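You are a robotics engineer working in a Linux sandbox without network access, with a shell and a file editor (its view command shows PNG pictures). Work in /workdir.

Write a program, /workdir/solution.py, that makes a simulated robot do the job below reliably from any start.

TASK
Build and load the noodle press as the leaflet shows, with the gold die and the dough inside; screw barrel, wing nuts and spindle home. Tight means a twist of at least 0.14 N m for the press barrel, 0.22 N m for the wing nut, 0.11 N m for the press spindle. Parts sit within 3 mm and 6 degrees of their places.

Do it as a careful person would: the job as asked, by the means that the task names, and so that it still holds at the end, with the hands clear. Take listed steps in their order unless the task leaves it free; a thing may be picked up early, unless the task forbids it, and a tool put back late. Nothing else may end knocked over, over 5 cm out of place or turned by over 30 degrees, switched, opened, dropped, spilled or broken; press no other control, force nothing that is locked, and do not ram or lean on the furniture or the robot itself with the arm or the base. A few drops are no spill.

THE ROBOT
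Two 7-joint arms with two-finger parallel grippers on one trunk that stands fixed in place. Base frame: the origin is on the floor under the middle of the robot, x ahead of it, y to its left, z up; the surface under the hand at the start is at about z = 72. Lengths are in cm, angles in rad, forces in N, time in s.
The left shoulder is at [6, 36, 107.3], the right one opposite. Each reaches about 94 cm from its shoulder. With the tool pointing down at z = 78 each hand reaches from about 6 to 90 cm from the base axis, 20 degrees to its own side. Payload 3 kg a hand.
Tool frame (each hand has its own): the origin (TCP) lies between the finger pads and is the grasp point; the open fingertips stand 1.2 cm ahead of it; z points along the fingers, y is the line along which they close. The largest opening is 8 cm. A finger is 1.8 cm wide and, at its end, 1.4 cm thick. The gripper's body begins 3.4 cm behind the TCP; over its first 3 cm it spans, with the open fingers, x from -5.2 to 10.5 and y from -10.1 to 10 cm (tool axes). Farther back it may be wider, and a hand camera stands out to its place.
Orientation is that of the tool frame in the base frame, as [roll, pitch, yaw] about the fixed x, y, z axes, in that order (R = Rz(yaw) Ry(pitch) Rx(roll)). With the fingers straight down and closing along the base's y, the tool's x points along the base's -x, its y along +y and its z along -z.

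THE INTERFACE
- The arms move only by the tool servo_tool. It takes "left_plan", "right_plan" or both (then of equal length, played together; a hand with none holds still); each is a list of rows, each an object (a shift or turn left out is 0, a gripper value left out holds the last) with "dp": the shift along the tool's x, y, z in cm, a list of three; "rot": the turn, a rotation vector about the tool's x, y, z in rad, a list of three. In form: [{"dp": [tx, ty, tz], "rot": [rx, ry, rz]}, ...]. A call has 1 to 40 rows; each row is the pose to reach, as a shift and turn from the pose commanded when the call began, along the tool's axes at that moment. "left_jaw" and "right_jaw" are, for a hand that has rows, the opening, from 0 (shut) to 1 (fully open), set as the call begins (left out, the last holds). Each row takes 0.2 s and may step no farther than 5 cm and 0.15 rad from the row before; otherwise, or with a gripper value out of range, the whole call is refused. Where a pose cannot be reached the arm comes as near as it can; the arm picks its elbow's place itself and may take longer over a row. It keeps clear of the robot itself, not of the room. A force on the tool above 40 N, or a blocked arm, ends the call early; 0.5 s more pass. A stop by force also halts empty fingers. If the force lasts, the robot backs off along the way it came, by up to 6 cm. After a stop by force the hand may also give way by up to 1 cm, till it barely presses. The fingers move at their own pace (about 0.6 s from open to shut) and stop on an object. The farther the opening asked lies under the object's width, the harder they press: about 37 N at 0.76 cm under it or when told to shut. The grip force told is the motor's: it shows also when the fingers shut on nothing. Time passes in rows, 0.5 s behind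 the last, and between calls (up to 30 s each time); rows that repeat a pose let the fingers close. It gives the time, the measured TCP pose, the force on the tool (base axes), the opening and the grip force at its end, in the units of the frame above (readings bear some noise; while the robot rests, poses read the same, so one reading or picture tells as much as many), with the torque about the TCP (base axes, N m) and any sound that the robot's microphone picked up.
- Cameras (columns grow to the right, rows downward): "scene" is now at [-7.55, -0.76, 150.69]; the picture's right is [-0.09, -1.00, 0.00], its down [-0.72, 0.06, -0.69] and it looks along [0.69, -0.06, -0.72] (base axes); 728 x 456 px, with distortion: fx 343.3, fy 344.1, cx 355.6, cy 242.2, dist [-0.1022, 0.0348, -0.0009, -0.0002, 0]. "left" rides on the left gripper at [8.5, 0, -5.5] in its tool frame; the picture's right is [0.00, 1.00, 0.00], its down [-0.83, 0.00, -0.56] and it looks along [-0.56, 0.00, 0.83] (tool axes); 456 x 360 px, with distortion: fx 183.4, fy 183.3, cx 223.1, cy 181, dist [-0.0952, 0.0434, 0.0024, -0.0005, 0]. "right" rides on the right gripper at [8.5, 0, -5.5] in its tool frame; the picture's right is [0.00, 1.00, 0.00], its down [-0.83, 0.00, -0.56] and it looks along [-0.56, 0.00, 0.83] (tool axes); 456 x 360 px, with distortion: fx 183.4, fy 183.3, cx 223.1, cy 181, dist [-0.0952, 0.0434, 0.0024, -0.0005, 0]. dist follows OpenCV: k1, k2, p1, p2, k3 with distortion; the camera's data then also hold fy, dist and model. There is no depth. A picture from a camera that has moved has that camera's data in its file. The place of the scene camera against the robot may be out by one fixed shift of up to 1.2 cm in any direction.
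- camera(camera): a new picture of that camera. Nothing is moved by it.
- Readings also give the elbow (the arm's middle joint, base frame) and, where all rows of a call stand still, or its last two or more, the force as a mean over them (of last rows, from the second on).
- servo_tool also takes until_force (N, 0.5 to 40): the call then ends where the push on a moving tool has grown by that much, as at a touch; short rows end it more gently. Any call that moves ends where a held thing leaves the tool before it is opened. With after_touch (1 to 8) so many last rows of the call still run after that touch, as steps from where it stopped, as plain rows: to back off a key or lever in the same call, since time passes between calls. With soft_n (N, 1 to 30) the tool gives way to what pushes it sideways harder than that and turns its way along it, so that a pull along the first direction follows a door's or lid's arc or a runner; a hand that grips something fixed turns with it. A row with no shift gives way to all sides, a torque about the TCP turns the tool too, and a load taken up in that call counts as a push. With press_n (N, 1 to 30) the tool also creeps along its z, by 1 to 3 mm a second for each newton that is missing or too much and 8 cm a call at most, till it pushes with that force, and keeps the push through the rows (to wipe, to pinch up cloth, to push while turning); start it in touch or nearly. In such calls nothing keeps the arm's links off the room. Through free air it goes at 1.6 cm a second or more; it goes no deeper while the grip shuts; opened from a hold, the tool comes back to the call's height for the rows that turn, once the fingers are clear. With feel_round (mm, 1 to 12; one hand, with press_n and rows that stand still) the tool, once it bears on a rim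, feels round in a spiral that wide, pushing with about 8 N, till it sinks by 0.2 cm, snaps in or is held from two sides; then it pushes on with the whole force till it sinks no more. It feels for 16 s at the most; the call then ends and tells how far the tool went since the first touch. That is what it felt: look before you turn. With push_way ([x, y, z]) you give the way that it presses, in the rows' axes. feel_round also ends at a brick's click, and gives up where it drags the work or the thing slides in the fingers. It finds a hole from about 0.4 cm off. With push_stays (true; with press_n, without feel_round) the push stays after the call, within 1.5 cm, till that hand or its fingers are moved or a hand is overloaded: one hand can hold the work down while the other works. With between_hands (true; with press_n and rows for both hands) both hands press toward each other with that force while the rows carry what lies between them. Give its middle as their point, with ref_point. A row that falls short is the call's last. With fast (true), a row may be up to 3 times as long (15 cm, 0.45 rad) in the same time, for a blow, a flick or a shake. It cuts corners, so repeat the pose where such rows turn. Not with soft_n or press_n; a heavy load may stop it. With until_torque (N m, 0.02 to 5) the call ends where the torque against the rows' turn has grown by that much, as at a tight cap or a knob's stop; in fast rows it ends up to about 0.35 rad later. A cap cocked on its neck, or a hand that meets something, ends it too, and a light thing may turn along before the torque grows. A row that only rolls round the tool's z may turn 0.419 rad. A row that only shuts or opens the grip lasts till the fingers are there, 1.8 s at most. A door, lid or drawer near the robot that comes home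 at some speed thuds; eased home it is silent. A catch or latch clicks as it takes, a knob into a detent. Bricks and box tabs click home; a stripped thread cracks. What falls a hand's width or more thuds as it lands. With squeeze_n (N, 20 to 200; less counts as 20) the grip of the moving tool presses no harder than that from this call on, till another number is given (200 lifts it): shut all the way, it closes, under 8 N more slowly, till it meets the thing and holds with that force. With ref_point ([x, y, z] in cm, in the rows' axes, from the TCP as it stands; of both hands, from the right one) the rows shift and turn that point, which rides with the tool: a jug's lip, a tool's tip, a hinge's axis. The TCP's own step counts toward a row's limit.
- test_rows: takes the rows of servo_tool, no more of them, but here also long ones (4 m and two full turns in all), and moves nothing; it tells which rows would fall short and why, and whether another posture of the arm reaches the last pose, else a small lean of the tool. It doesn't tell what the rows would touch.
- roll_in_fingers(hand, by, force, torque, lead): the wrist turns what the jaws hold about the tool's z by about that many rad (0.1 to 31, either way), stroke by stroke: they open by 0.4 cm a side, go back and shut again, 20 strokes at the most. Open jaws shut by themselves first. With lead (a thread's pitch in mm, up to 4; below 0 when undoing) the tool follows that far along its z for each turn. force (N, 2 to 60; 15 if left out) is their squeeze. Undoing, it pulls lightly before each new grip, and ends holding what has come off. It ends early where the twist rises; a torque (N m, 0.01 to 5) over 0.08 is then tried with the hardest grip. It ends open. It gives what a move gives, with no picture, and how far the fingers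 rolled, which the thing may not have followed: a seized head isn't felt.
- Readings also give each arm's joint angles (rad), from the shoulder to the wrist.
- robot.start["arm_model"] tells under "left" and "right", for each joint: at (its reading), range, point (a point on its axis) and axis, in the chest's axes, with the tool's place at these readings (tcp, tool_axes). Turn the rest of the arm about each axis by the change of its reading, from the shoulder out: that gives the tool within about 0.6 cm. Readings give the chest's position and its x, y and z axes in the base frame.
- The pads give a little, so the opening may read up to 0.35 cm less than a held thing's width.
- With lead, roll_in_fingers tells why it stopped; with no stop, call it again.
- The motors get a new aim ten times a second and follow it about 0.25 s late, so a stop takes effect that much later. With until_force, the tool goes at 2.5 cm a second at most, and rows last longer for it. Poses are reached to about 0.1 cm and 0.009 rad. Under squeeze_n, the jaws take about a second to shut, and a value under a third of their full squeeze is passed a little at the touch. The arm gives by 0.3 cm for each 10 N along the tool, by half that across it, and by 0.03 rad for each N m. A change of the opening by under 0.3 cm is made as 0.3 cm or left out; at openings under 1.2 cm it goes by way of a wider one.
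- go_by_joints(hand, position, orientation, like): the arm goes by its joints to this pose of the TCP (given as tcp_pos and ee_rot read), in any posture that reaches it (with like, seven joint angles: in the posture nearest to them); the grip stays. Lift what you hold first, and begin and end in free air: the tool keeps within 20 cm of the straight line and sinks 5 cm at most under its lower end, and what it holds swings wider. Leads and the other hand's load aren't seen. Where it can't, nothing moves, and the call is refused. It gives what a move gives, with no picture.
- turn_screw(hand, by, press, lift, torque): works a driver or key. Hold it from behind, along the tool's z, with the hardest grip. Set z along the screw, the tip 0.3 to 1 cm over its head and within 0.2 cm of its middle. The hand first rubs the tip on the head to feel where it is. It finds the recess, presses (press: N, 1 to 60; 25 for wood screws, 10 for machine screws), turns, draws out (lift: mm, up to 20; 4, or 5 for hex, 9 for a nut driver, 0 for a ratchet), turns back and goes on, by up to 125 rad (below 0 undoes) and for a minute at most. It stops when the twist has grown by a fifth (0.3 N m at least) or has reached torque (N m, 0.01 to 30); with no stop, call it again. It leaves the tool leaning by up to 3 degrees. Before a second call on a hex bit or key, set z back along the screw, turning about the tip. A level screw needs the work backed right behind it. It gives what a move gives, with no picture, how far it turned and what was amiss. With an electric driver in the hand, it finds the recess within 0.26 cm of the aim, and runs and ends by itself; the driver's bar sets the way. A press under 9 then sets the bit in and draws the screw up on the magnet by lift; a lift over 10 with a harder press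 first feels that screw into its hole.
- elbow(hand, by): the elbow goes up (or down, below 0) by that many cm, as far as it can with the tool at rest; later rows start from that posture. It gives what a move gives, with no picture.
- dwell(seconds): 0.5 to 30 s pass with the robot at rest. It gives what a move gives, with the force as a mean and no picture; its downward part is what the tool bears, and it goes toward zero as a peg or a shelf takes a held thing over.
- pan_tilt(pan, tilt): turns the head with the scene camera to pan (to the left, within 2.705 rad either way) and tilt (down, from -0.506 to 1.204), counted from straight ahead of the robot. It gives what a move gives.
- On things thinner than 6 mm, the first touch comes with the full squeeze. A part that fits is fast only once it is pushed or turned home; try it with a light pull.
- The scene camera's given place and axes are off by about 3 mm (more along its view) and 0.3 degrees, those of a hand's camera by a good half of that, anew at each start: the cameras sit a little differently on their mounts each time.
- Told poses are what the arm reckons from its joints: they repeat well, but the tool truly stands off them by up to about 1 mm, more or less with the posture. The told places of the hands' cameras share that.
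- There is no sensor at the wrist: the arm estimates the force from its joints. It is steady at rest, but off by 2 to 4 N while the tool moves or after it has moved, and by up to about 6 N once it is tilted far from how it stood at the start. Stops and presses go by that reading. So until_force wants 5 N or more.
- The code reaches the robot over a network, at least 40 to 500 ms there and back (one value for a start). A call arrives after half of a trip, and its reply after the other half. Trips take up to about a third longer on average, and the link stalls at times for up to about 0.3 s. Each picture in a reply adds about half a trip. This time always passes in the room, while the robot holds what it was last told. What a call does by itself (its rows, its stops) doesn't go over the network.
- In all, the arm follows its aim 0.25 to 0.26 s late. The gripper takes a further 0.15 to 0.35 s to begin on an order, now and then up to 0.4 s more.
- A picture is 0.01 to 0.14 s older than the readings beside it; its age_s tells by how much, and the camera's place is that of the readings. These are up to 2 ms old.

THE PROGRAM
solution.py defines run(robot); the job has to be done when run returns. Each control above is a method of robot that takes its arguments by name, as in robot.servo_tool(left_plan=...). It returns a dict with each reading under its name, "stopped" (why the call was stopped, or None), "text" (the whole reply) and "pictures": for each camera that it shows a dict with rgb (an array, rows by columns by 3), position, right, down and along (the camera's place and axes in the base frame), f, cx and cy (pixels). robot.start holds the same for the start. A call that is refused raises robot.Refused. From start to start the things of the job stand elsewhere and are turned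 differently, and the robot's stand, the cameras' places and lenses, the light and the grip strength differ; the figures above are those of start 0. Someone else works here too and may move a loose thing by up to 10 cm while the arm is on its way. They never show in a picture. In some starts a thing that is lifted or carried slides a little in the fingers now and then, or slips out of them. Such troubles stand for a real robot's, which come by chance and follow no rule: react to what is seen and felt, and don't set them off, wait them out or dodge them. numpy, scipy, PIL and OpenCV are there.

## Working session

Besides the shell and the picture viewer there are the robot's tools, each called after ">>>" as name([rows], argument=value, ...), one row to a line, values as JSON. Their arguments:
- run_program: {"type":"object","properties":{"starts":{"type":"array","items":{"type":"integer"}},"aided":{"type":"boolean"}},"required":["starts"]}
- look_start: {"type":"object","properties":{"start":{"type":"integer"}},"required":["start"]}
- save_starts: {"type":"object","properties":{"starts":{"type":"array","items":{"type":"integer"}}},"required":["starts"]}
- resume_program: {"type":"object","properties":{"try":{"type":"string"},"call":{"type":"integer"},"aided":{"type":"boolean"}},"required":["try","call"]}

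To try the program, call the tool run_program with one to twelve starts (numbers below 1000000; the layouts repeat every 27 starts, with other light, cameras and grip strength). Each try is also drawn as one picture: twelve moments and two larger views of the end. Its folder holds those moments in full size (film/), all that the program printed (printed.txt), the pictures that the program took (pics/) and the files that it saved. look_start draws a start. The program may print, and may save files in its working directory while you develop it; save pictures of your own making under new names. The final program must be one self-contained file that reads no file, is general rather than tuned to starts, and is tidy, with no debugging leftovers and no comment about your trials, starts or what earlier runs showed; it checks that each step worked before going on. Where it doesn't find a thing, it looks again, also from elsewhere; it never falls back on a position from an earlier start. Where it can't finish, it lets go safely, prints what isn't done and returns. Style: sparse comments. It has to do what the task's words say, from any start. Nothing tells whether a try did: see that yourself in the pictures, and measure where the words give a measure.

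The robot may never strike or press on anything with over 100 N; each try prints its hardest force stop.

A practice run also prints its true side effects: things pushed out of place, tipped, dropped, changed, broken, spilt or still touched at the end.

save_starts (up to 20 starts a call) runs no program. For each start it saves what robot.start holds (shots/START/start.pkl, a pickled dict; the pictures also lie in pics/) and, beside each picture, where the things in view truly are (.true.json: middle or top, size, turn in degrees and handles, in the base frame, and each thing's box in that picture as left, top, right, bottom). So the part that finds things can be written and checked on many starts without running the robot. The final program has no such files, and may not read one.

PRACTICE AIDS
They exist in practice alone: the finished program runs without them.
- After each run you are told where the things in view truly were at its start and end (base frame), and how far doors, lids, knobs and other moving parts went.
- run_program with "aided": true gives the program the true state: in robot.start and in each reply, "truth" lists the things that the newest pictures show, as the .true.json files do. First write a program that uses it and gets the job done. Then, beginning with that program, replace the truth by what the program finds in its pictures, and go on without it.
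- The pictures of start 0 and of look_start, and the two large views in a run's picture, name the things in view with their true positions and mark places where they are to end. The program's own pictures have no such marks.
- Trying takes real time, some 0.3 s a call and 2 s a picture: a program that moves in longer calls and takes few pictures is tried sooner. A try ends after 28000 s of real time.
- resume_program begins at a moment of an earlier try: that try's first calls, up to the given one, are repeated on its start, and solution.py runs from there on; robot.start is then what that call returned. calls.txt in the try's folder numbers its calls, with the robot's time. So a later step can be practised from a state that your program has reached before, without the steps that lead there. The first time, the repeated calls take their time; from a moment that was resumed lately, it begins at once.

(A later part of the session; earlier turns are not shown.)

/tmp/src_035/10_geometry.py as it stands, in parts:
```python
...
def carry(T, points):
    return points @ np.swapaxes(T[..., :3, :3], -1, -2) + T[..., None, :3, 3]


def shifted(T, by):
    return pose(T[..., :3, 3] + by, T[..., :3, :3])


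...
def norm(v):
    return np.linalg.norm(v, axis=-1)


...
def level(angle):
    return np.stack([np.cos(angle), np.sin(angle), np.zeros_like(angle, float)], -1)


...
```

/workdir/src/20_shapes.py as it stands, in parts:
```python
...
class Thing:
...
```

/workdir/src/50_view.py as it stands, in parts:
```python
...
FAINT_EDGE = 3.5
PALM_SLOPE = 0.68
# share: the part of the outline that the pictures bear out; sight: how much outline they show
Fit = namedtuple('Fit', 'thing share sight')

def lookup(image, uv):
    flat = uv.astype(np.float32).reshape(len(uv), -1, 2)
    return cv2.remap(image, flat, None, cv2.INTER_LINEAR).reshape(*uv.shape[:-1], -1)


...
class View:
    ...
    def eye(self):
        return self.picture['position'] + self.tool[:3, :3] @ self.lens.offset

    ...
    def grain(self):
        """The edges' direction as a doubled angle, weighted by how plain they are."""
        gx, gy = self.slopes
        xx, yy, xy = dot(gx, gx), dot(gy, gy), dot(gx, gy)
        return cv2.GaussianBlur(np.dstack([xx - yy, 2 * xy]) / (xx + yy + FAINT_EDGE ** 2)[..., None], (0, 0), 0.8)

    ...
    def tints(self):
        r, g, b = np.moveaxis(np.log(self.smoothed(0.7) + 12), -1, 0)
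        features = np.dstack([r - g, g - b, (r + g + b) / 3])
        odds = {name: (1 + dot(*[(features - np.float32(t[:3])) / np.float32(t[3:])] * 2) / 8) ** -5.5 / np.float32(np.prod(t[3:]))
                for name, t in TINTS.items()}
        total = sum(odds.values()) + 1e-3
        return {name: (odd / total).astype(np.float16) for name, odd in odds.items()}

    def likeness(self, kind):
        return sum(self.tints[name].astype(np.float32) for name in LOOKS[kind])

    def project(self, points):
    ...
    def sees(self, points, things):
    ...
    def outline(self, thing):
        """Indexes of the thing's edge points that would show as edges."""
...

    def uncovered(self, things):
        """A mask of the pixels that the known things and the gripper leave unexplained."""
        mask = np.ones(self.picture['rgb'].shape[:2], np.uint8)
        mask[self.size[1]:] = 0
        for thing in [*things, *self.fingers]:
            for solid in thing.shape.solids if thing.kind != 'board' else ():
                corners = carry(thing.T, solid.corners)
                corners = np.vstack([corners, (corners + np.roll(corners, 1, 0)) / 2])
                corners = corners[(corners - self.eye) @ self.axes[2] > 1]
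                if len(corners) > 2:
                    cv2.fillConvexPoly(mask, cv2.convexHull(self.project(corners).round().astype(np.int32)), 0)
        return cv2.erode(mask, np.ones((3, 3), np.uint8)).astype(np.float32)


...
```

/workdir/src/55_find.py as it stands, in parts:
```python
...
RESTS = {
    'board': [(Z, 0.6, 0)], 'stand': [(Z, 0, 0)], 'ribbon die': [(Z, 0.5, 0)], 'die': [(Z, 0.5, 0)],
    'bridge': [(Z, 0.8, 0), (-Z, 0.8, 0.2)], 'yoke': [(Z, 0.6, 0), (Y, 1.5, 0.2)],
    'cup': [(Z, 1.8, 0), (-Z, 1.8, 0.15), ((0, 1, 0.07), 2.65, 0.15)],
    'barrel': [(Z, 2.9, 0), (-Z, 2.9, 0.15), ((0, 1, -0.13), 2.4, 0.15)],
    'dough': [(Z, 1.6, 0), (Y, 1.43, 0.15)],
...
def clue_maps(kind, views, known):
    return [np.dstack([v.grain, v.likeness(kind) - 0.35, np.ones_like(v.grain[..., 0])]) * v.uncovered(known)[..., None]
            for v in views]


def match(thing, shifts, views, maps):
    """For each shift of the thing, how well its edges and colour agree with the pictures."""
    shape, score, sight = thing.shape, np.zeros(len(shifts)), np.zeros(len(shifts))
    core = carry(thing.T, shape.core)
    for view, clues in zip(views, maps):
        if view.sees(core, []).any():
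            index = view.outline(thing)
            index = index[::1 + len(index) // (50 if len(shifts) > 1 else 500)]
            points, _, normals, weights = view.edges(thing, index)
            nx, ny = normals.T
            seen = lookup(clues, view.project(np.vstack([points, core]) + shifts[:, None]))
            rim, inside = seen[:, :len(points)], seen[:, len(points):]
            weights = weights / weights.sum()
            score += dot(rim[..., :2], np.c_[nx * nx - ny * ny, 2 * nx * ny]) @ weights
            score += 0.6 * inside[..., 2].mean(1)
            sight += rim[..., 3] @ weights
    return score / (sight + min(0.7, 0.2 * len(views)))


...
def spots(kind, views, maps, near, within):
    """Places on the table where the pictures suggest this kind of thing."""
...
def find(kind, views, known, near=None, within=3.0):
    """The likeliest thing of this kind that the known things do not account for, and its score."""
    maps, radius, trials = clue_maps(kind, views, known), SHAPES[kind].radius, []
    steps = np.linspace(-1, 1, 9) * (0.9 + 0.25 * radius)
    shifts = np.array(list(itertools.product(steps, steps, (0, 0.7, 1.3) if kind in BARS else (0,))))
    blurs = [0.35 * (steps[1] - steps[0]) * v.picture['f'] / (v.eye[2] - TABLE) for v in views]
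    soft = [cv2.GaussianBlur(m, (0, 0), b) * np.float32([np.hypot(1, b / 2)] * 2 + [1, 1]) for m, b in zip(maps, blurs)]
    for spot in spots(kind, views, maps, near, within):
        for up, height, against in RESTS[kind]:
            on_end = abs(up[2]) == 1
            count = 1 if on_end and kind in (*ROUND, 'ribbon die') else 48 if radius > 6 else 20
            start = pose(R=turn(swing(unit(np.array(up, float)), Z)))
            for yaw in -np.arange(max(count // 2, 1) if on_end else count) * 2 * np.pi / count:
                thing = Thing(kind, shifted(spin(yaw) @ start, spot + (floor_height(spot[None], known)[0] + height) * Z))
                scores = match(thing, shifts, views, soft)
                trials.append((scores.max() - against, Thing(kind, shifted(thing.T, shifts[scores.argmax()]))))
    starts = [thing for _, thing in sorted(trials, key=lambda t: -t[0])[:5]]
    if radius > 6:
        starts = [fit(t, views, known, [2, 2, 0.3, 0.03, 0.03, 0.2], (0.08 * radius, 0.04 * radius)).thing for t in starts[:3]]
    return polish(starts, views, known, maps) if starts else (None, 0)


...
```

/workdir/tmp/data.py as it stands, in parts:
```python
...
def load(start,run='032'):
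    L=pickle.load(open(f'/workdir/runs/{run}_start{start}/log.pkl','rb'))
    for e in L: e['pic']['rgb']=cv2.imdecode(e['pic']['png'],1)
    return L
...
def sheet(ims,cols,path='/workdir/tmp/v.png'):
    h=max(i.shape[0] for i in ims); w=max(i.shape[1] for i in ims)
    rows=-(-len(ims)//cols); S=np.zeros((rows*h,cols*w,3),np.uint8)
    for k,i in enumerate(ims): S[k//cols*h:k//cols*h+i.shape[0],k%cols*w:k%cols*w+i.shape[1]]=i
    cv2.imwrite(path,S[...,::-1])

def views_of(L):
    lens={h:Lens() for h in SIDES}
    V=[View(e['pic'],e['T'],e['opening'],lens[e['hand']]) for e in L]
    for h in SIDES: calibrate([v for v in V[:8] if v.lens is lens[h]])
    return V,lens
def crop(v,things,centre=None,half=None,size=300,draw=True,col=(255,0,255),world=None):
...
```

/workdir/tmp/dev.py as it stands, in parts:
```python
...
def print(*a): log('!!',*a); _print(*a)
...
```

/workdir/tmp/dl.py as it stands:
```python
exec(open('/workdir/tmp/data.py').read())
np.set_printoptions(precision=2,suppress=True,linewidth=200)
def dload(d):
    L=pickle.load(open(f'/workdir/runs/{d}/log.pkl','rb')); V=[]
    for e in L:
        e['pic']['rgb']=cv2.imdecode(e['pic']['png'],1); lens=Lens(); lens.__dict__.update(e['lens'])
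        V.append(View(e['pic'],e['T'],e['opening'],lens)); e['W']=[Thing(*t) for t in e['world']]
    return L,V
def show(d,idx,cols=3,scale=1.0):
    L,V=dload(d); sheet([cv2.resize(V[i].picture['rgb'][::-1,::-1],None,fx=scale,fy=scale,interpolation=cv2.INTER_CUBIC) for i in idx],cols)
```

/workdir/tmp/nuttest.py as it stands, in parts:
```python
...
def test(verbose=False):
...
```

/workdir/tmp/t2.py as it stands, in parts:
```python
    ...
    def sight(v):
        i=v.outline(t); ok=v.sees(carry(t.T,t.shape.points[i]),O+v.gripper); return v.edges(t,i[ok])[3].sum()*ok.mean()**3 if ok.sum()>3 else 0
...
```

View /workdir/tmp/v.png

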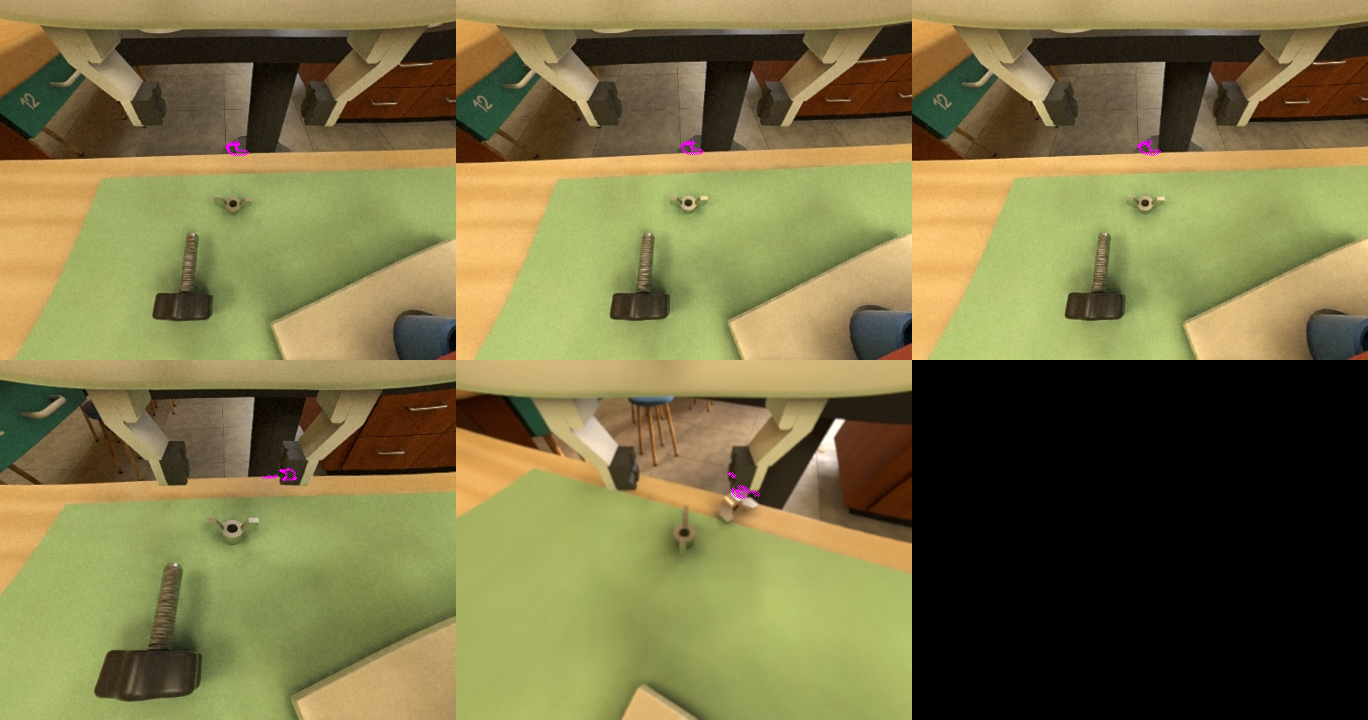

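```bash
cd /workdir; ls -d runs/032_* | tr '\n' ' '; cat > tmp/t.py <<'E'
exec(open('/workdir/tmp/data.py').read())
import os
ims=[]
for d in sorted(glob.glob('/workdir/runs/032_start*')):
    s=int(d.split('start')[1]); L=load(s); V,lens=views_of(L[:8]); out=[]
    for v in (V[0],V[4],V[7]):
        xs=np.arange(50,60,0.1); y=v.eye[1]
        P=np.stack(np.meshgrid(xs,y+np.arange(-8,8,1.),[72],indexing='ij'),-1)[:,:,0]
        w=lookup(v.tints['wood'].astype(np.float32),v.project(P))[...,0].mean(1)
        out.append(xs[np.argmax(w>0.3)] if w.max()>.3 else np.nan)
    print(s,np.round(out,1),V[0].sees(np.array([[55,V[0].eye[1],72]]),[]))
E
python3 tmp/t.py
```

```text
runs/032_start27 runs/032_start28 runs/032_start29 runs/032_start30 runs/032_start31 runs/032_start32 runs/032_start33 runs/032_start34 runs/032_start35 runs/032_start36 runs/032_start37 runs/032_start38 27 [53.9 54.2 53.9] [ True]
28 [53.9 54.3 54.2] [ True]
29 [53.8 53.8 53.8] [ True]
30 [54.1 54.4 54.2] [ True]
31 [53.8 53.8 53.8] [ True]
32 [53.8 54.3 54. ] [ True]
33 [54.3 54.3 54.2] [ True]
34 [53.8 53.9 54. ] [ True]
35 [53.9 53.9 53.9] [ True]
36 [53.8 54.3 54.1] [ True]
37 [53.7 54.5 54.2] [ True]
38 [53.9 54.4 54.2] [ True]
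```

```bash
cd /workdir; python3 - <<'E'
p='/workdir/src/50_view.py'; s=open(p).read()
s=s.replace('''        """A mask of the pixels that the known things and the gripper leave unexplained."""
        mask = np.ones(self.picture['rgb'].shape[:2], np.uint8)
        mask[self.size[1]:] = 0
''','''        """A mask of the pixels that the known things and the gripper leave unexplained; with the board, only of the table."""
        mask = np.ones(self.picture['rgb'].shape[:2], np.uint8)
        for board in (t for t in things if t.kind == 'board'):
            mask = cv2.fillPoly(0 * mask, [self.project(carry(board.T, TABLE_TOP)).astype(np.int32)], 1)
        mask[self.size[1]:] = 0
''')
s=s.replace("PALM_SLOPE = 0.68\n","PALM_SLOPE = 0.68\nTABLE_TOP = np.clip(130 * level(np.arange(0, 2 * np.pi, 0.01)), [-90, -19, -0.6], [90, 80, -0.6])\n")
open(p,'w').write(s)
p='/workdir/src/55_find.py'; s=open(p).read()
s=s.replace("return score / (sight + min(0.7, 0.2 * len(views)))","return score / (sight.clip(0.6) + min(0.7, 0.2 * len(views)))")
open(p,'w').write(s)
E
cat > tmp/t.py <<'E'
exec(open('/workdir/tmp/dl.py').read())
ims=[]
for d,idx,c in (('035_start11',(66,81,96,112),(62.7,-18.8,73)),('035_start14',(57,),(56.4,-11,73))):
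    L,V=dload(d)
    for i in idx:
        K=[w for w in L[i]['W'] if not(w.kind=='nut' and norm(w.p-c)<3)]
        f,sc=find('nut',[V[i]],K,np.array(c),12); print(d,i,f.p,sc)
        g,sc=find('nut',[V[i]],K+[f],np.array(c),12); print('   next',g and g.p,sc)
E
python3 tmp/t.py; (python3 tmp/findtest.py 27 28 29 30 31 32 > tmp/p1.txt 2>&1 &  python3 tmp/findtest.py 33 34 35 36 37 38 > tmp/p2.txt 2>&1; wait); cat tmp/p1.txt tmp/p2.txt
```

```text
035_start11 66 [ 62.73 -18.82  73.65] 0.5431285585705963
   next [ 54.32 -11.85  72.82] 0.39455150693140134
035_start11 81 [ 62.73 -18.8   73.65] 0.6148537425646298
   next [ 54.34 -11.36  72.82] 0.3898022606902228
035_start11 96 [ 62.74 -18.81  73.65] 0.5869692417484017
   next [ 54.35 -11.81  72.82] 0.414079993752709
035_start11 112 [ 56.54 -14.19  72.75] 0.5452821613255543
   next [ 62.78 -18.84  73.65] 0.6105965049034284
035_start14 57 [ 55.55 -10.88  72.82] 0.522472809337617
   next [ 57.91 -11.15  73.42] 0.4635421026551882
27 leaf 0.2/0 !!die 0.31/0 s0.87>0.13 spin 0.28/1 s0.56>0.06 ribb 0.19/0 s1.06>0.26 barr 0.25/1 s0.77>0.18 doug 0.22/0 s0.80>0.04 nut 0.19/2 s0.73 nut 0.16/2 s0.53>0.31 t36
28 leaf 0.2/0 die 0.04/0 s1.07>0.24 spin 0.07/1 s0.57>0.00 ribb 0.04/0 s1.08>0.34 barr 0.24/6 s0.66>0.19 doug 0.13/0 s0.80>0.04 nut 0.05/1 s0.73 nut 0.14/2 s0.60>0.41 t35
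29 leaf 0.7/0 !!die 44.96/1 s0.22>0.10 !!spin 0.28/24 s0.44>0.06 !!ribb 22.74/0 s0.34>0.21 barr 0.12/0 s0.84>0.18 doug 0.10/4 s0.85>-0.03 nut 0.22/2 s0.77 nut 0.24/1 s0.68>0.31 t35
30 leaf 0.5/1 die 0.08/0 s1.04>0.08 spin 0.05/0 s0.63>0.17 ribb 0.07/0 s1.07>0.36 barr 0.14/1 s0.73>0.18 doug 0.11/0 s0.51>0.18 nut 0.06/1 s0.76 nut 0.08/2 s0.76>0.43 t35
31 leaf 0.5/0 die 0.16/0 s1.01 spin 0.19/0 s0.53>0.03 ribb 0.14/0 s1.11>0.35 barr 0.21/2 s0.70>0.28 doug 0.17/0 s0.98>0.06 nut 0.21/1 s0.77 nut 0.11/1 s0.64>0.43 t38
32 leaf 0.1/0 !!yoke 0.16/11 s1.10 die 0.18/0 s0.64>0.32 spin 0.23/1 s0.50>0.04 ribb 0.08/0 s1.03>0.44 barr 0.10/0 s0.86>0.36 doug 0.10/0 s0.96>-0.06 nut 0.15/4 s0.79 nut 0.11/6 s0.77>0.37 t33
33 leaf 0.3/1 die 0.14/0 s1.00>0.24 spin 0.18/1 s0.45>0.12 ribb 0.12/0 s1.05>0.38 barr 0.08/0 s0.86>0.18 doug 0.13/0 s0.81>0.11 nut 0.09/2 s0.75 nut 0.13/7 s0.71>0.38 t34
34 leaf 0.3/1 die 0.13/0 s1.02>0.27 spin 0.12/2 s0.48>0.04 ribb 0.11/0 s1.09>0.34 barr 0.17/0 s0.81>0.14 doug 0.17/0 s0.95>-0.05 nut 0.21/3 s0.66 nut 0.19/6 s0.64>0.36 t36
35 leaf 1.0/1 !!yoke 0.12/11 s1.05 die 0.16/0 s1.00>0.19 spin 0.04/1 s0.52>0.07 ribb 0.17/0 s1.04>0.35 barr 0.07/0 s0.92>0.13 doug 0.04/0 s0.63>0.11 nut 0.08/1 s0.85 nut 0.10/1 s0.73>0.48 t34
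36 leaf 0.5/0 !!yoke 0.23/9 s1.07 die 0.15/0 s1.04>0.25 spin 0.10/0 s0.50>0.10 ribb 0.16/0 s0.68>0.35 barr 0.28/5 s0.61>0.24 doug 0.08/0 s0.90>-0.04 nut 0.18/6 s0.73 nut 0.20/0 s0.76>0.28 t38
37 leaf 1.4/0 die 0.10/0 s0.99>0.34 spin 0.14/2 s0.57>-0.03 ribb 0.12/0 s0.74>0.35 barr 0.29/5 s0.61>0.36 doug 0.14/0 s0.98>-0.00 nut 0.17/2 s0.77 !!nut 23.03/111 s0.37>0.36 t36
38 leaf 0.4/0 die 0.27/2 s0.85>0.22 spin 0.10/1 s0.46>0.06 ribb 0.06/0 s0.99>0.32 barr 0.16/6 s0.66>0.22 doug 0.07/0 s0.91>-0.02 nut 0.26/3 s0.80 nut 0.26/5 s0.71>0.37 t33
```

```bash
cd /workdir; cat > tmp/t.py <<'E'
exec(open('/workdir/tmp/dl.py').read())
ims=[]
for d,idx,c in (('035_start11',(66,112),(62.7,-18.8,73)),('035_start14',(57,47),(56.4,-11,73))):
    L,V=dload(d)
    for i in idx:
        K=[w for w in L[i]['W'] if not(w.kind=='nut' and norm(w.p-c)<3)]
        f,sc=find('nut',[V[i]],K,np.array(c),12); print(d,i,f.p,sc,L[i]['opening'])
        m=V[i].uncovered(K); im=V[i].picture['rgb'].copy()
        im[cv2.morphologyEx(m,cv2.MORPH_GRADIENT,np.ones((2,2)))>0]=(0,255,255)
        for q in V[i].project(carry(f.T,f.shape.points[V[i].outline(f)])): im[int(q[1]),int(q[0])]=(255,0,255)
        ims.append(cv2.resize(im[::-1,::-1][:270],None,fx=1.6,fy=1.6))
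sheet(ims,2)
E
python3 tmp/t.py
```

```text
035_start11 66 [ 62.73 -18.82  73.65] 0.5431285585705963 7.98
035_start11 112 [ 56.54 -14.19  72.75] 0.5452821613255543 5.17
035_start14 57 [ 55.55 -10.88  72.82] 0.522472809337617 5.2
035_start14 47 [ 56.33 -10.97  72.96] 0.6416524365022082 5.2
```

View /workdir/tmp/v.png

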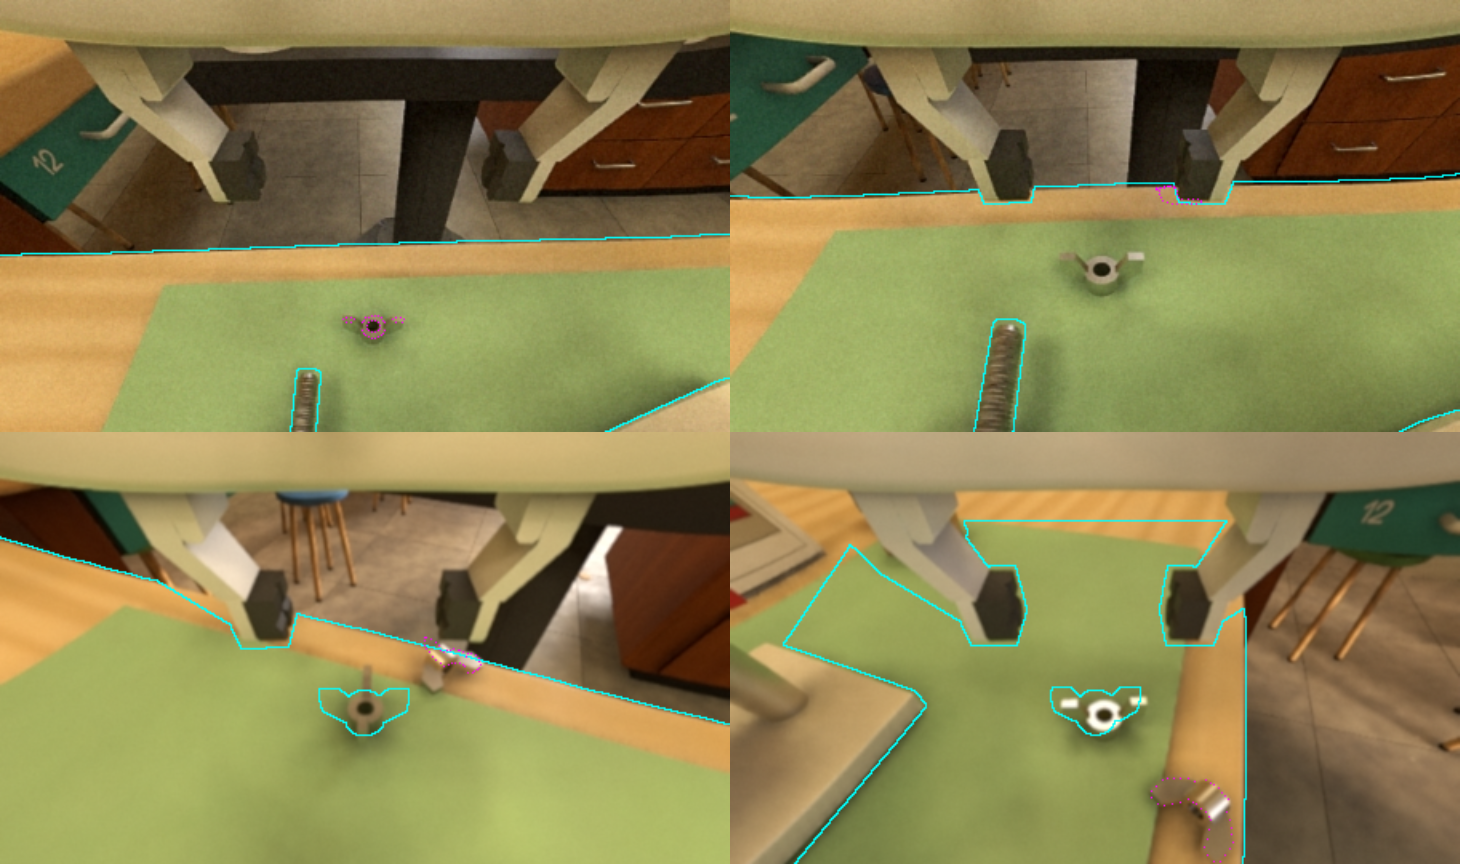

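```bash
cd /workdir; python3 - <<'E'
p='/workdir/src/50_view.py'; s=open(p).read()
s=s.replace('''        """A mask of the pixels that the known things and the gripper leave unexplained; with the board, only of the table."""
        mask = np.ones(self.picture['rgb'].shape[:2], np.uint8)
        for board in (t for t in things if t.kind == 'board'):
            mask = cv2.fillPoly(0 * mask, [self.project(carry(board.T, TABLE_TOP)).astype(np.int32)], 1)
''','''        """A mask of the pixels that the known things and the gripper leave unexplained."""
        mask = np.ones(self.picture['rgb'].shape[:2], np.uint8)
''')
s=s.replace('''    def uncovered(self, things):''','''    def on_table(self, board):
        outline = self.project(carry(board.T, TABLE_TOP)).astype(np.int32)
        return cv2.fillPoly(np.zeros(self.picture['rgb'].shape[:2], np.uint8), [outline], 1)

    def uncovered(self, things):''')
s=s.replace("[-90, -19, -0.6]","[-90, -18.7, -0.6]")
open(p,'w').write(s)
p='/workdir/src/55_find.py'; s=open(p).read()
s=s.replace('''    return [np.dstack([v.grain, v.likeness(kind) - 0.35, np.ones_like(v.grain[..., 0])]) * v.uncovered(known)[..., None]
            for v in views]
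''','''    """For each view: the edges, the kind's colour and what is in sight. The floor beyond the table has no colour."""
    maps, board = [], next((t for t in known if t.kind == 'board'), None)
    for view in views:
        colour = view.likeness(kind) * (view.on_table(board) if board else 1) - 0.35
        maps.append(np.dstack([view.grain, colour, np.ones_like(colour)]) * view.uncovered(known)[..., None])
    return maps
''')
s=s.replace('''    for spot in spots(kind, views, maps, near, within):
        for up, height, against in RESTS[kind]:''','''    for place, spot in enumerate(spots(kind, views, maps, near, within)):
        for up, height, against in RESTS[kind]:''')
s=s.replace('''                trials.append((scores.max() - against, Thing(kind, shifted(thing.T, shifts[scores.argmax()]))))
    starts = [thing for _, thing in sorted(trials, key=lambda t: -t[0])[:5]]
''','''                trials.append((against - scores.max(), (place, up[2]), Thing(kind, shifted(thing.T, shifts[scores.argmax()]))))
    trials.sort(key=lambda t: t[0])
    best_of_its_sort = {sort: thing for _, sort, thing in trials[::-1]}
    starts = [thing for _, _, thing in trials[:5]]
    starts += [thing for _, sort, thing in trials[5:] if best_of_its_sort[sort] is thing][:4]
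''')
open(p,'w').write(s)
E
python3 tmp/t.py; cat > tmp/t2.py <<'E'
exec(open('/workdir/tmp/nuttest.py').read())
test(True)
E
(python3 tmp/t2.py > tmp/p1.txt 2>&1 &  python3 tmp/findtest.py 27 32 35 37 > tmp/p2.txt 2>&1; wait); cat tmp/p1.txt tmp/p2.txt
```

```text
035_start11 66 [ 62.73 -18.82  73.65] 0.5431285585705963 7.98
035_start11 112 [ 56.24 -13.92  73.21] 0.6466360171051067 5.17
035_start14 57 [ 56.56 -10.93  73.  ] 0.6850502795877681 5.2
035_start14 47 [ 56.26 -10.97  72.89] 0.668445191609355 5.2
035_start11 66 st sc 0.54 [ 0.03 -0.02  0.05] tilt 0 yawerr 1
035_start11 69 st sc 0.50 [-0.14  0.09  0.05] tilt 0 yawerr 0
035_start11 70 st sc 0.53 [-0.17  0.04  0.05] tilt 0 yawerr 0
035_start11 124 st sc 0.47 [-0.1   0.09  0.05] tilt 0 yawerr 1
035_start9 27 ly sc 0.47 [-0.02  0.02  0.02] tilt 90 yawerr -1
lying 57 score [0.47 0.68 0.83] err [0.09 0.18 0.54] tilt>10 0 yaw>8 0
standing 60 score [0.47 0.6  0.76] err [0.09 0.2  0.26] tilt>10 0 yaw>8 0
27 leaf 0.2/0 !!die 0.31/0 s0.87>0.13 spin 0.28/1 s0.56>0.06 ribb 0.19/0 s1.06>0.26 barr 0.25/1 s0.77>0.18 doug 0.22/0 s0.80>0.04 nut 0.19/2 s0.73 nut 0.16/2 s0.53>0.31 t28
32 leaf 0.1/0 !!yoke 0.16/11 s1.10 die 0.18/0 s0.64>0.32 spin 0.23/1 s0.50>0.04 ribb 0.08/0 s1.03>0.44 barr 0.10/0 s0.86>0.36 doug 0.10/0 s0.96>-0.06 nut 0.15/4 s0.79 nut 0.11/6 s0.77>0.37 t29
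35 leaf 1.0/1 !!yoke 0.12/11 s1.05 die 0.16/0 s1.00>0.19 spin 0.04/1 s0.52>0.07 ribb 0.17/0 s1.04>0.35 barr 0.07/0 s0.92>0.13 doug 0.04/0 s0.63>0.15 nut 0.08/1 s0.85 nut 0.10/1 s0.73>0.48 t27
37 leaf 1.4/0 die 0.10/0 s0.99>0.34 spin 0.14/2 s0.57>-0.03 ribb 0.12/0 s0.74>0.35 barr 0.29/5 s0.61>0.36 doug 0.14/0 s0.98>0.18 nut 0.17/2 s0.77 !!nut 23.03/111 s0.37>0.36 t39
```

```bash
cd /workdir; cat > tmp/t.py <<'E'
exec(open('/workdir/tmp/dl.py').read())
L,V=dload('035_start11'); i=112; c=(62.7,-18.8,73)
K=[w for w in L[i]['W'] if not(w.kind=='nut' and norm(w.p-c)<3)]
f,sc=find('nut',[V[i]],K,np.array(c),12); print(f.up,sc,len(V[i].outline(f)))
m=clue_maps('nut',[V[i]],K)
pts=carry(f.T,f.shape.points[V[i].outline(f)]); print(lookup(m[0],V[i].project(pts)[None])[0].mean(0), lookup(m[0],V[i].project(carry(f.T,f.shape.core))[None])[0].mean(0))
sheet([crop(V[i],[f],size=400)],1)
E
python3 tmp/t.py
```

```text
[0.58 0.8  0.15] 0.6466360171051067 38
[-0.31  0.    0.18  0.33] [-0.19 -0.03  0.25  0.45]
```

View /workdir/tmp/v.png

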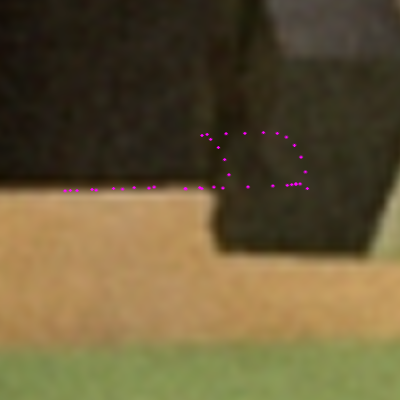

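```bash
cd /workdir; python3 - <<'E'
p='/workdir/src/55_find.py'; s=open(p).read()
s=s.replace('''        colour = view.likeness(kind) * (view.on_table(board) if board else 1) - 0.35
        maps.append(np.dstack([view.grain, colour, np.ones_like(colour)]) * view.uncovered(known)[..., None])
''','''        colour, mask = view.likeness(kind), view.uncovered(known)
        if board:
            table = view.project(carry(board.T, TABLE_TOP)).astype(np.int32)
            colour = colour * cv2.fillPoly(np.zeros_like(mask), [table], 1)
            cv2.polylines(mask, [table], True, 0, 6)
        maps.append(np.dstack([view.grain, colour - 0.35, np.ones_like(colour)]) * mask[..., None])
''')
open(p,'w').write(s)
p='/workdir/src/50_view.py'; s=open(p).read()
a=s.index("    def on_table"); b=s.index("    def uncovered")
s=s[:a]+s[b:]
s=s.replace("[-90, -18.7, -0.6]","[-90, -18.9, -0.6]")
open(p,'w').write(s)
E
python3 tmp/t.py; python3 tmp/t2.py; sed -n 183,192p runs/035_start9/calls.txt | cut -c1-420
```

```text
[-0. -0.  1.] 0.6105965049034284 44
[-0.24 -0.    0.61  1.  ] [-0.09 -0.02  0.12  1.  ]
035_start11 66 st sc 0.54 [ 0.03 -0.02  0.05] tilt 0 yawerr 1
035_start11 69 st sc 0.50 [-0.14  0.09  0.05] tilt 0 yawerr 0
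035_start11 70 st sc 0.53 [-0.17  0.04  0.05] tilt 0 yawerr 0
035_start11 124 st sc 0.47 [-0.1   0.09  0.05] tilt 0 yawerr 1
035_start9 27 ly sc 0.47 [-0.02  0.02  0.02] tilt 90 yawerr -1
lying 57 score [0.47 0.67 0.83] err [0.09 0.18 0.54] tilt>10 0 yaw>8 0
standing 60 score [0.47 0.6  0.76] err [0.09 0.2  0.26] tilt>10 0 yaw>8 0
183 421.5 s camera
184 423.7 s servo_tool
185 424.2 s camera
186 426.9 s servo_tool
187 430.3 s servo_tool
188 431.7 s servo_tool
189 433.3 s servo_tool
190 434.7 s servo_tool
191 436.9 s servo_tool
192 437.4 s camera
```

```bash
cd /workdir; sed -n '/== barrel/,/== piston/p' runs/035_start6/log.txt | cut -c1-170; sed -n '/lower spindle 0.18/,/FINAL/p' runs/035_start9/log.txt | grep -v "more screw" | cut -c1-200; grep -h "seated" runs/035_start*/log.txt | cut -d' ' -f4- | sed 's/^v[0-9]* //' | sort -k2,2 | cut -c1-150
```

```text
== barrel at call 66
 158 #68 v20 look barrel 0.93 [ 75.51 -18.2   75.5 ] t0 ERR [0.01 0.   0.  ] t0
 160 #70 v21 look barrel 0.85 [ 75.51 -18.17  75.5 ] t0 ERR [0.01 0.03 0.  ] t0
 160 #70 v21 both barrel 0.89 [ 75.51 -18.18  75.5 ] t0 ERR [0.01 0.02 0.  ] t0
 160 #70 v21 move barrel 2.25 [ 75.51 -18.18  75.5 ] t0 right hold((0, 0, 0), 4.0, 'seat') False
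 169 #73 v21 grip barrel 4.03 42.20 [0.04 0.02 0.04]
 174 #76 v22 held barrel 0.65 [77.58 -3.04 86.18] t1 ERR [-0.02  0.06 -0.02] t0 156.83 [-0.04  0.04  0.04] 0.74
 174 #76 v22 stand stand 0.66 [77.49 -2.97 72.55] t0 y-89.8 ERR [-0.01  0.03] t0 y-90 189.28
 179 #78 v22 lower barrel 0.45 [77.49 -2.97 83.55] t0 [-0.7, 1.3, 3.8]
 179 #78 v22 sweep barrel 2.73 0.43
 188 #82 v22 stroke barrel 0.00 -0.05 3.94 [1.8, -2.6, 1.0]
 195 #85 v22 stroke barrel 1.00 0.07 4.06 [0.2, 0.5, 2.1]
 201 #87 v22 stroke barrel 2.00 -0.08 4.06 [1.2, -0.6, 0.9]
 207 #89 v22 stroke barrel 3.00 -0.08 4.00 [0.2, 0.4, 1.0]
 214 #91 v22 stroke barrel 4.00 0.00 4.06 [0.4, 0.2, 0.5]
 220 #93 v22 stroke barrel 5.00 -0.09 3.97 [2.7, 1.7, 0.8]
 227 #95 v22 stroke barrel 6.00 0.00 4.06 [2.0, -0.1, 1.1]
 233 #97 v22 stroke barrel 7.00 -0.01 4.03 [0.3, 2.4, 0.7]
 241 #99 v22 stroke barrel 8.00 0.30 4.06 [0.3, -0.8, 2.6]
 246 #102 v22 more screw 0.63 3.94 25.10
 249 #105 v23 stand stand 0.62 [77.51 -3.01 72.54] t0 y-94.6 ERR [ 0.01 -0.11] t0 y85 226.34
 249 #105 v23 seated barrel 0.71 [77.56 -3.06 83.12] t0 ERR [ 0.06 -0.06  0.02] t0 [ 0.05 -0.05  0.02] 124.76 0.64
== dough at call 105
 257 #108 v24 look dough 0.85 [ 64.68 -38.87  73.6 ] t0 ERR [0.08 0.03 0.  ] t0
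 260 #110 v25 look dough 0.82 [ 64.66 -38.86  73.6 ] t0 ERR [0.06 0.04 0.  ] t0
 260 #110 v25 both dough 0.83 [ 64.66 -38.87  73.6 ] t0 ERR [0.06 0.03 0.  ] t0
 260 #110 v25 move dough 0.00 [ 64.66 -38.87  73.6 ] t0 right hold((0, 0, 0), 2.78, 'seat') False
 269 #114 v25 grip dough 2.96 0.10 [-0.05 -0.08 -0.02]
 271 #116 v26 held dough 0.14 [ 64.62 -38.33  77.35] t0 ERR [0.02 0.57 3.75] t0 52.17 [0.49 0.02 0.71] 0.05
!! dough: the dough slipped out of the fingers
 271 #117 v27 held dough 0.20 [ 64.65 -38.73  76.82] t1 ERR [0.05 0.17 3.22] t0 52.88 [-0.4   0.03  0.54] 0.14
 275 #120 v28 lost dough 0.85 [ 64.7  -38.89  73.6 ] t0 ERR [0.1  0.01 0.  ] t0 [np.float64(0.8539924653794824)]
== dough at call 120
 278 #122 v29 look dough 0.84 [ 64.68 -38.91  73.6 ] t0 ERR [ 0.08 -0.01  0.  ] t0
 281 #124 v30 look dough 0.83 [ 64.66 -38.85  73.6 ] t0 ERR [0.06 0.05 0.  ] t0
 281 #124 v30 both dough 0.83 [ 64.67 -38.87  73.6 ] t0 ERR [0.07 0.03 0.  ] t0
 281 #124 v30 move dough 0.00 [ 64.67 -38.87  73.6 ] t0 right hold((0, 0, 0), 2.78, 'seat') False
 291 #128 v30 grip dough 2.61 2.10 [-0.01  0.02  0.  ]
 292 #130 v31 held dough 0.52 [ 64.69 -39.05  77.86] t9 ERR [-0.01 -0.25 -0.14] t0 38.82 [-0.21  0.08  0.15] 0.72
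 297 #132 v32 held dough 0.56 [77.38 -3.06 89.48] t0 ERR [ 0.08 -0.16 -0.32] t9 38.71 [-0.06 -0.03  0.08] 0.59
 297 #132 v32 stand stand 0.69 [77.47 -2.93 72.61] t0 y-94.8 ERR [-0.03 -0.03] t0 y85 150.49
 303 #136 v32 lower dough 3.90 [77.47 -2.94 86.7 ] t0 [2.0, -2.2, 2.4]
 306 #139 v33 stand stand 0.66 [77.47 -2.91 72.56] t0 y-94.7 ERR [-0.03 -0.01] t0 y85 144.36
 306 #139 v33 seated dough 0.36 [77.08 -2.95 82.79] t6 ERR [-0.22  0.05 -0.01] t0 [-0.39 -0.04 -0.01] 36.52 0.24
== piston at call 139
1109 #489 v78 lower spindle 0.18 [77.38 -2.77 91.28] t0 [-5.6, -1.9, 1.9]
1109 #489 v78 sweep spindle 3.84 -1.41 3.71
1125 #495 v79 stroke spindle 0.00 [77.46 -2.67 91.1 ] t0 ERR [ 0.16  0.53 -0.2 ] t1 y92 0.00 3.87 -0.49 None [ 0.09 -0.59  2.66] [4.2, -11.8, 0.8]
1140 #502 v80 stroke spindle 1.00 [77.46 -2.67 91.1 ] t0 ERR [-0.14  0.33 -0.1 ] t0 y32 -0.11 3.87 -0.49 None [ 0.   -0.27  2.59] [-6.4, -10.2, 2.1]
1153 #507 v81 stroke spindle 2.00 [77.46 -2.67 91.1 ] t0 ERR [-0.04  0.33  0.  ] t0 y-28 -0.09 3.87 -0.49 None [-0.03 -0.29  2.49] [-2.5, -6.7, 2.2]
1166 #512 v82 stroke spindle 3.00 [77.46 -2.67 91.1 ] t0 ERR [-0.04  0.23  0.  ] t0 y-88 -0.06 3.87 -0.49 None [-0.09 -0.17  2.35] [-8.3, -6.4, 1.5]
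1178 #517 v83 stroke spindle 4.00 [77.46 -2.67 91.1 ] t0 ERR [-0.04  0.23  0.1 ] t0 y131 0.04 4.42 -0.49 None [-0.05 -0.16  2.15] [-5.0, -5.9, 2.4]
1198 #528 v84 stroke spindle 5.00 [77.46 -2.67 91.1 ] t0 ERR [-0.04  0.13  0.2 ] t0 y-114 -0.08 4.45 -0.48 None [ 0.   -0.09  2.  ] [-6.4, -8.3, 2.2]
1221 #540 v85 stroke spindle 6.00 [77.46 -2.67 91.1 ] t0 ERR [-0.04  0.13  0.3 ] t0 y9 0.01 4.42 -0.48 None [ 0.   -0.05  1.89] [3.4, -2.3, 2.8]
1241 #551 v86 stroke spindle 7.00 [77.46 -2.67 91.1 ] t0 ERR [-0.04  0.13  0.4 ] t0 y118 0.00 4.45 -0.48 None [-0.02 -0.05  1.74] [1.4, -1.3, 2.9]
   > stop: stopped in row 9 (right hand): the torque grew by the amount asked; the commanded pose is now the measured one
1259 #562 v87 stroke spindle 8.00 [77.46 -2.67 91.1 ] t0 ERR [0.06 0.03 0.5 ] t0 y26 0.10 4.45 2.08 stopped in row 9 (right hand): the torque grew by the amount asked; the commanded pose is now the me
1273 #572 v88 stand stand 0.80 [77.53 -2.65 72.62] t0 y-97.5 ERR [0.03 0.05] t0 y83 61.20
1273 #572 v88 seated spindle 0.54 [77.55 -2.77 90.66] t2 ERR [ 0.15 -0.07  0.06] t0 y17 [ 0.02 -0.12 -0.44] 63.60 0.69
FINAL [('press bridge', [77.5, -2.7, 80.0], 0), ('round-hole die', [77.4, -2.7, 80.7], 0), ('noodle cup', [77.5, -2.7, 75.4], 0), ('noodle dough roll', [77.3, -2.8, 82.8], 0), ('piston', [77.5, -2.7, 
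seated barrel 0.67 [75.56 -5.23 83.16] t0 ERR [ 0.06 -0.13  0.06] t0 [ 0.03 -0.04  0.06] 123.86 0.68
seated barrel 0.68 [77.26 -3.12 83.14] t0 ERR [-0.04  0.08  0.04] t0 [0.05 0.01 0.04] 124.09 0.68
seated barrel 0.69 [77.48 -2.86 83.21] t0 ERR [0.08 0.04 0.11] t0 [ 0.05 -0.05  0.11] 137.56 0.63
seated barrel 0.71 [77.56 -3.06 83.12] t0 ERR [ 0.06 -0.06  0.02] t0 [ 0.05 -0.05  0.02] 124.76 0.64
seated bridge 0.86 [75.55 -5.04 79.97] t1 y-72.9 ERR [-0.05  0.16 -0.03] t0 y-73 [ 0.04  0.   -0.03] 164.40 0.78
seated bridge 0.88 [77.41 -2.99 79.99] t0 y-90.1 ERR [ 0.01  0.01 -0.01] t0 y-90 [-0.05  0.   -0.01] 168.88 0.81
seated bridge 0.88 [77.45 -3.01 80.03] t0 y-89.9 ERR [ 0.05 -0.01  0.03] t0 y-90 [-0.05 -0.04  0.03] 167.47 0.85
seated bridge 0.89 [77.46 -2.92 79.98] t0 y-90.1 ERR [-0.04  0.08 -0.02] t0 y90 [-0.03  0.04 -0.02] 166.77 0.85
seated cup 0.51 [75.57 -5.18 75.44] t1 ERR [-0.03  0.02  0.04] t0 [ 0.05 -0.08  0.04] 114.96 0.90
seated die 0.68 [77.33 -3.11 80.66] t2 ERR [-0.07 -0.01 -0.04] t0 [-0.04 -0.06 -0.04] 32.73 0.82
seated die 0.72 [77.4  -2.92 80.75] t3 ERR [-0.   -0.02  0.05] t0 [-0.03  0.08  0.05] 32.77 1.00
seated die 0.73 [77.43 -3.05 80.66] t1 ERR [-0.07 -0.05 -0.04] t0 [-0.    0.01 -0.04] 32.81 0.83
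seated die 0.76 [75.5  -5.14 80.77] t1 ERR [-0.   -0.04  0.07] t0 [ 0.01 -0.03  0.07] 33.14 0.88
seated dough 0.27 [77.24 -2.44 82.78] t3 ERR [-0.16  0.56 -0.02] t0 [-0.08  0.37 -0.02] 37.09 0.07
seated dough 0.30 [75.39 -5.25 82.67] t2 ERR [-0.01  0.05 -0.13] t0 [-0.07 -0.12 -0.13] 28.18 0.13
seated dough 0.36 [77.08 -2.95 82.79] t6 ERR [-0.22  0.05 -0.01] t0 [-0.39 -0.04 -0.01] 36.52 0.24
seated dough 0.37 [77.16 -2.89 82.64] t1 ERR [-0.24  0.11 -0.16] t0 [ 0.02  0.29 -0.16] 26.87 0.20
seated nut 0.24 [78.03  3.74 90.53] t1 ERR [ 0.13 -0.06 -0.07] t0 y119 [ 0.09 -0.07  0.08] 37.27 0.32
seated nut 0.24 [78.15  3.94 90.51] t0 ERR [-0.05  0.04  0.11] t0 y48 [-0.03  0.02  0.06] 31.89 0.21
seated nut 0.24 [78.3   4.12 90.5 ] t1 ERR [-0.1   0.02  0.1 ] t0 y-134 [-0.03  0.04  0.05] 33.18 0.19
seated nut 0.25 [ 76.58 -10.16  90.5 ] t1 ERR [-0.02 -0.06  0.1 ] t0 y-12 [ 0.06 -0.08  0.05] 34.30 0.19
seated nut 0.25 [ 77.06 -10.03  90.48] t0 ERR [ 0.06 -0.13  0.08] t0 y-1 [ 0.08 -0.04  0.03] 33.30 0.25
seated nut 0.25 [76.68 -9.74 90.49] t0 ERR [0.08 0.06 0.09] t0 y-11 [ 0.04 -0.06  0.04] 32.98 0.18
seated piston 0.43 [77.27 -3.23 85.76] t1 ERR [-0.13 -0.03 -0.14] t0 [ 0.13 -0.03 -0.14] 58.18 0.53
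seated piston 0.48 [75.49 -5.04 85.84] t2 ERR [-0.01  0.06 -0.06] t0 [ 0.01  0.12 -0.06] 63.92 0.81
seated piston 0.48 [77.63 -3.11 85.66] t1 ERR [ 0.13 -0.21 -0.24] t0 [ 0.14 -0.17 -0.24] 64.41 0.58
seated piston 0.54 [77.64 -2.79 85.7 ] t1 ERR [ 0.14  0.11 -0.2 ] t0 [ 0.24  0.07 -0.2 ] 63.75 0.57
seated spindle 0.45 [76.95 -3.08 90.59] t4 ERR [-0.25  0.12 -0.01] t0 y57 [-0.07  0.04 -0.51] 64.57 0.46
seated spindle 0.54 [77.55 -2.77 90.66] t2 ERR [ 0.15 -0.07  0.06] t0 y17 [ 0.02 -0.12 -0.44] 63.60 0.69
seated spindle 0.55 [77.3  -2.94 90.71] t7 ERR [-0.4   0.06  0.11] t0 y73 [-0.23  0.1  -0.39] 71.78 0.47
#33 v11 seated cup 0.53 [77.49 -3.05 75.36] t1 ERR [-0.01  0.05 -0.04] t0 [ 0.   -0.04 -0.04] 115.54 0.90
#34 v11 seated cup 0.57 [77.45 -2.93 75.37] t1 ERR [-0.05  0.07 -0.03] t0 [ 0.01  0.01 -0.03] 113.32 0.94
#47 v13 seated cup 0.50 [77.39 -3.06 75.29] t1 ERR [-0.11 -0.06 -0.11] t0 [ 0.03 -0.01 -0.11] 115.85 0.94
seated yoke 0.71 [75.45 -4.89 88.72] t0 y-73.3 ERR [ 0.05  0.11 -0.08] t0 y-73 [-0.01 -0.05 -0.08] 111.13 0.86
seated yoke 0.82 [77.41 -2.85 88.77] t0 y-97.5 ERR [ 0.01  0.05 -0.03] t0 y83 [-0.02  0.02 -0.03] 104.63 1.02
seated yoke 0.83 [77.51 -3.01 88.75] t0 y-94.5 ERR [ 0.01 -0.01 -0.05] t0 y85 [ 0.03 -0.02 -0.05] 107.75 1.00
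seated yoke 0.86 [77.22 -3.22 88.64] t0 y-94.6 ERR [-0.08  0.08 -0.16] t0 y-95 [-0.02 -0.04 -0.16] 110.43 0.99
```

```bash
cd /workdir; grep -h "grip dough" runs/*/log.txt runs/*/printed.txt | cut -c1-100; cat > tmp/t.py <<'E'
exec(open('/workdir/tmp/dl.py').read())
ims=[]
for kind in ('dough','piston','nut','spindle'):
  for d in ('035_start6','035_start9','035_start11','035_start14'):
    L,V=dload(d)
    for i,e in enumerate(L):
        for tag,k,T in e['notes']:
            if tag=='seated' and k==kind:
                th=next(w for w in e['W'][::-1] if w.kind==k and norm(w.p-T[:3,3])<1.5)
                ims.append(crop(V[i],[th],size=250,draw=False,half=45))
sheet(ims,6)
E
python3 tmp/t.py
```

```text
 400 #176 v36 grip dough 2.65 1.40 [-0.01 -0.01  0.01]
 264 #137 v27 grip dough 2.78 1.00 [0.02 0.03 0.04]
 269 #114 v25 grip dough 2.96 0.10 [-0.05 -0.08 -0.02]
 291 #128 v30 grip dough 2.61 2.10 [-0.01  0.02  0.  ]
 338 #141 v27 grip dough 2.81 1.00 [-0.05 -0.04  0.03]
 381 #195 v33 grip dough 2.44 0.40 [-0.06 -0.03  0.  ]
 443 #222 v43 grip dough 2.49 0.00 [ 0.07 -0.06 -0.03]
```

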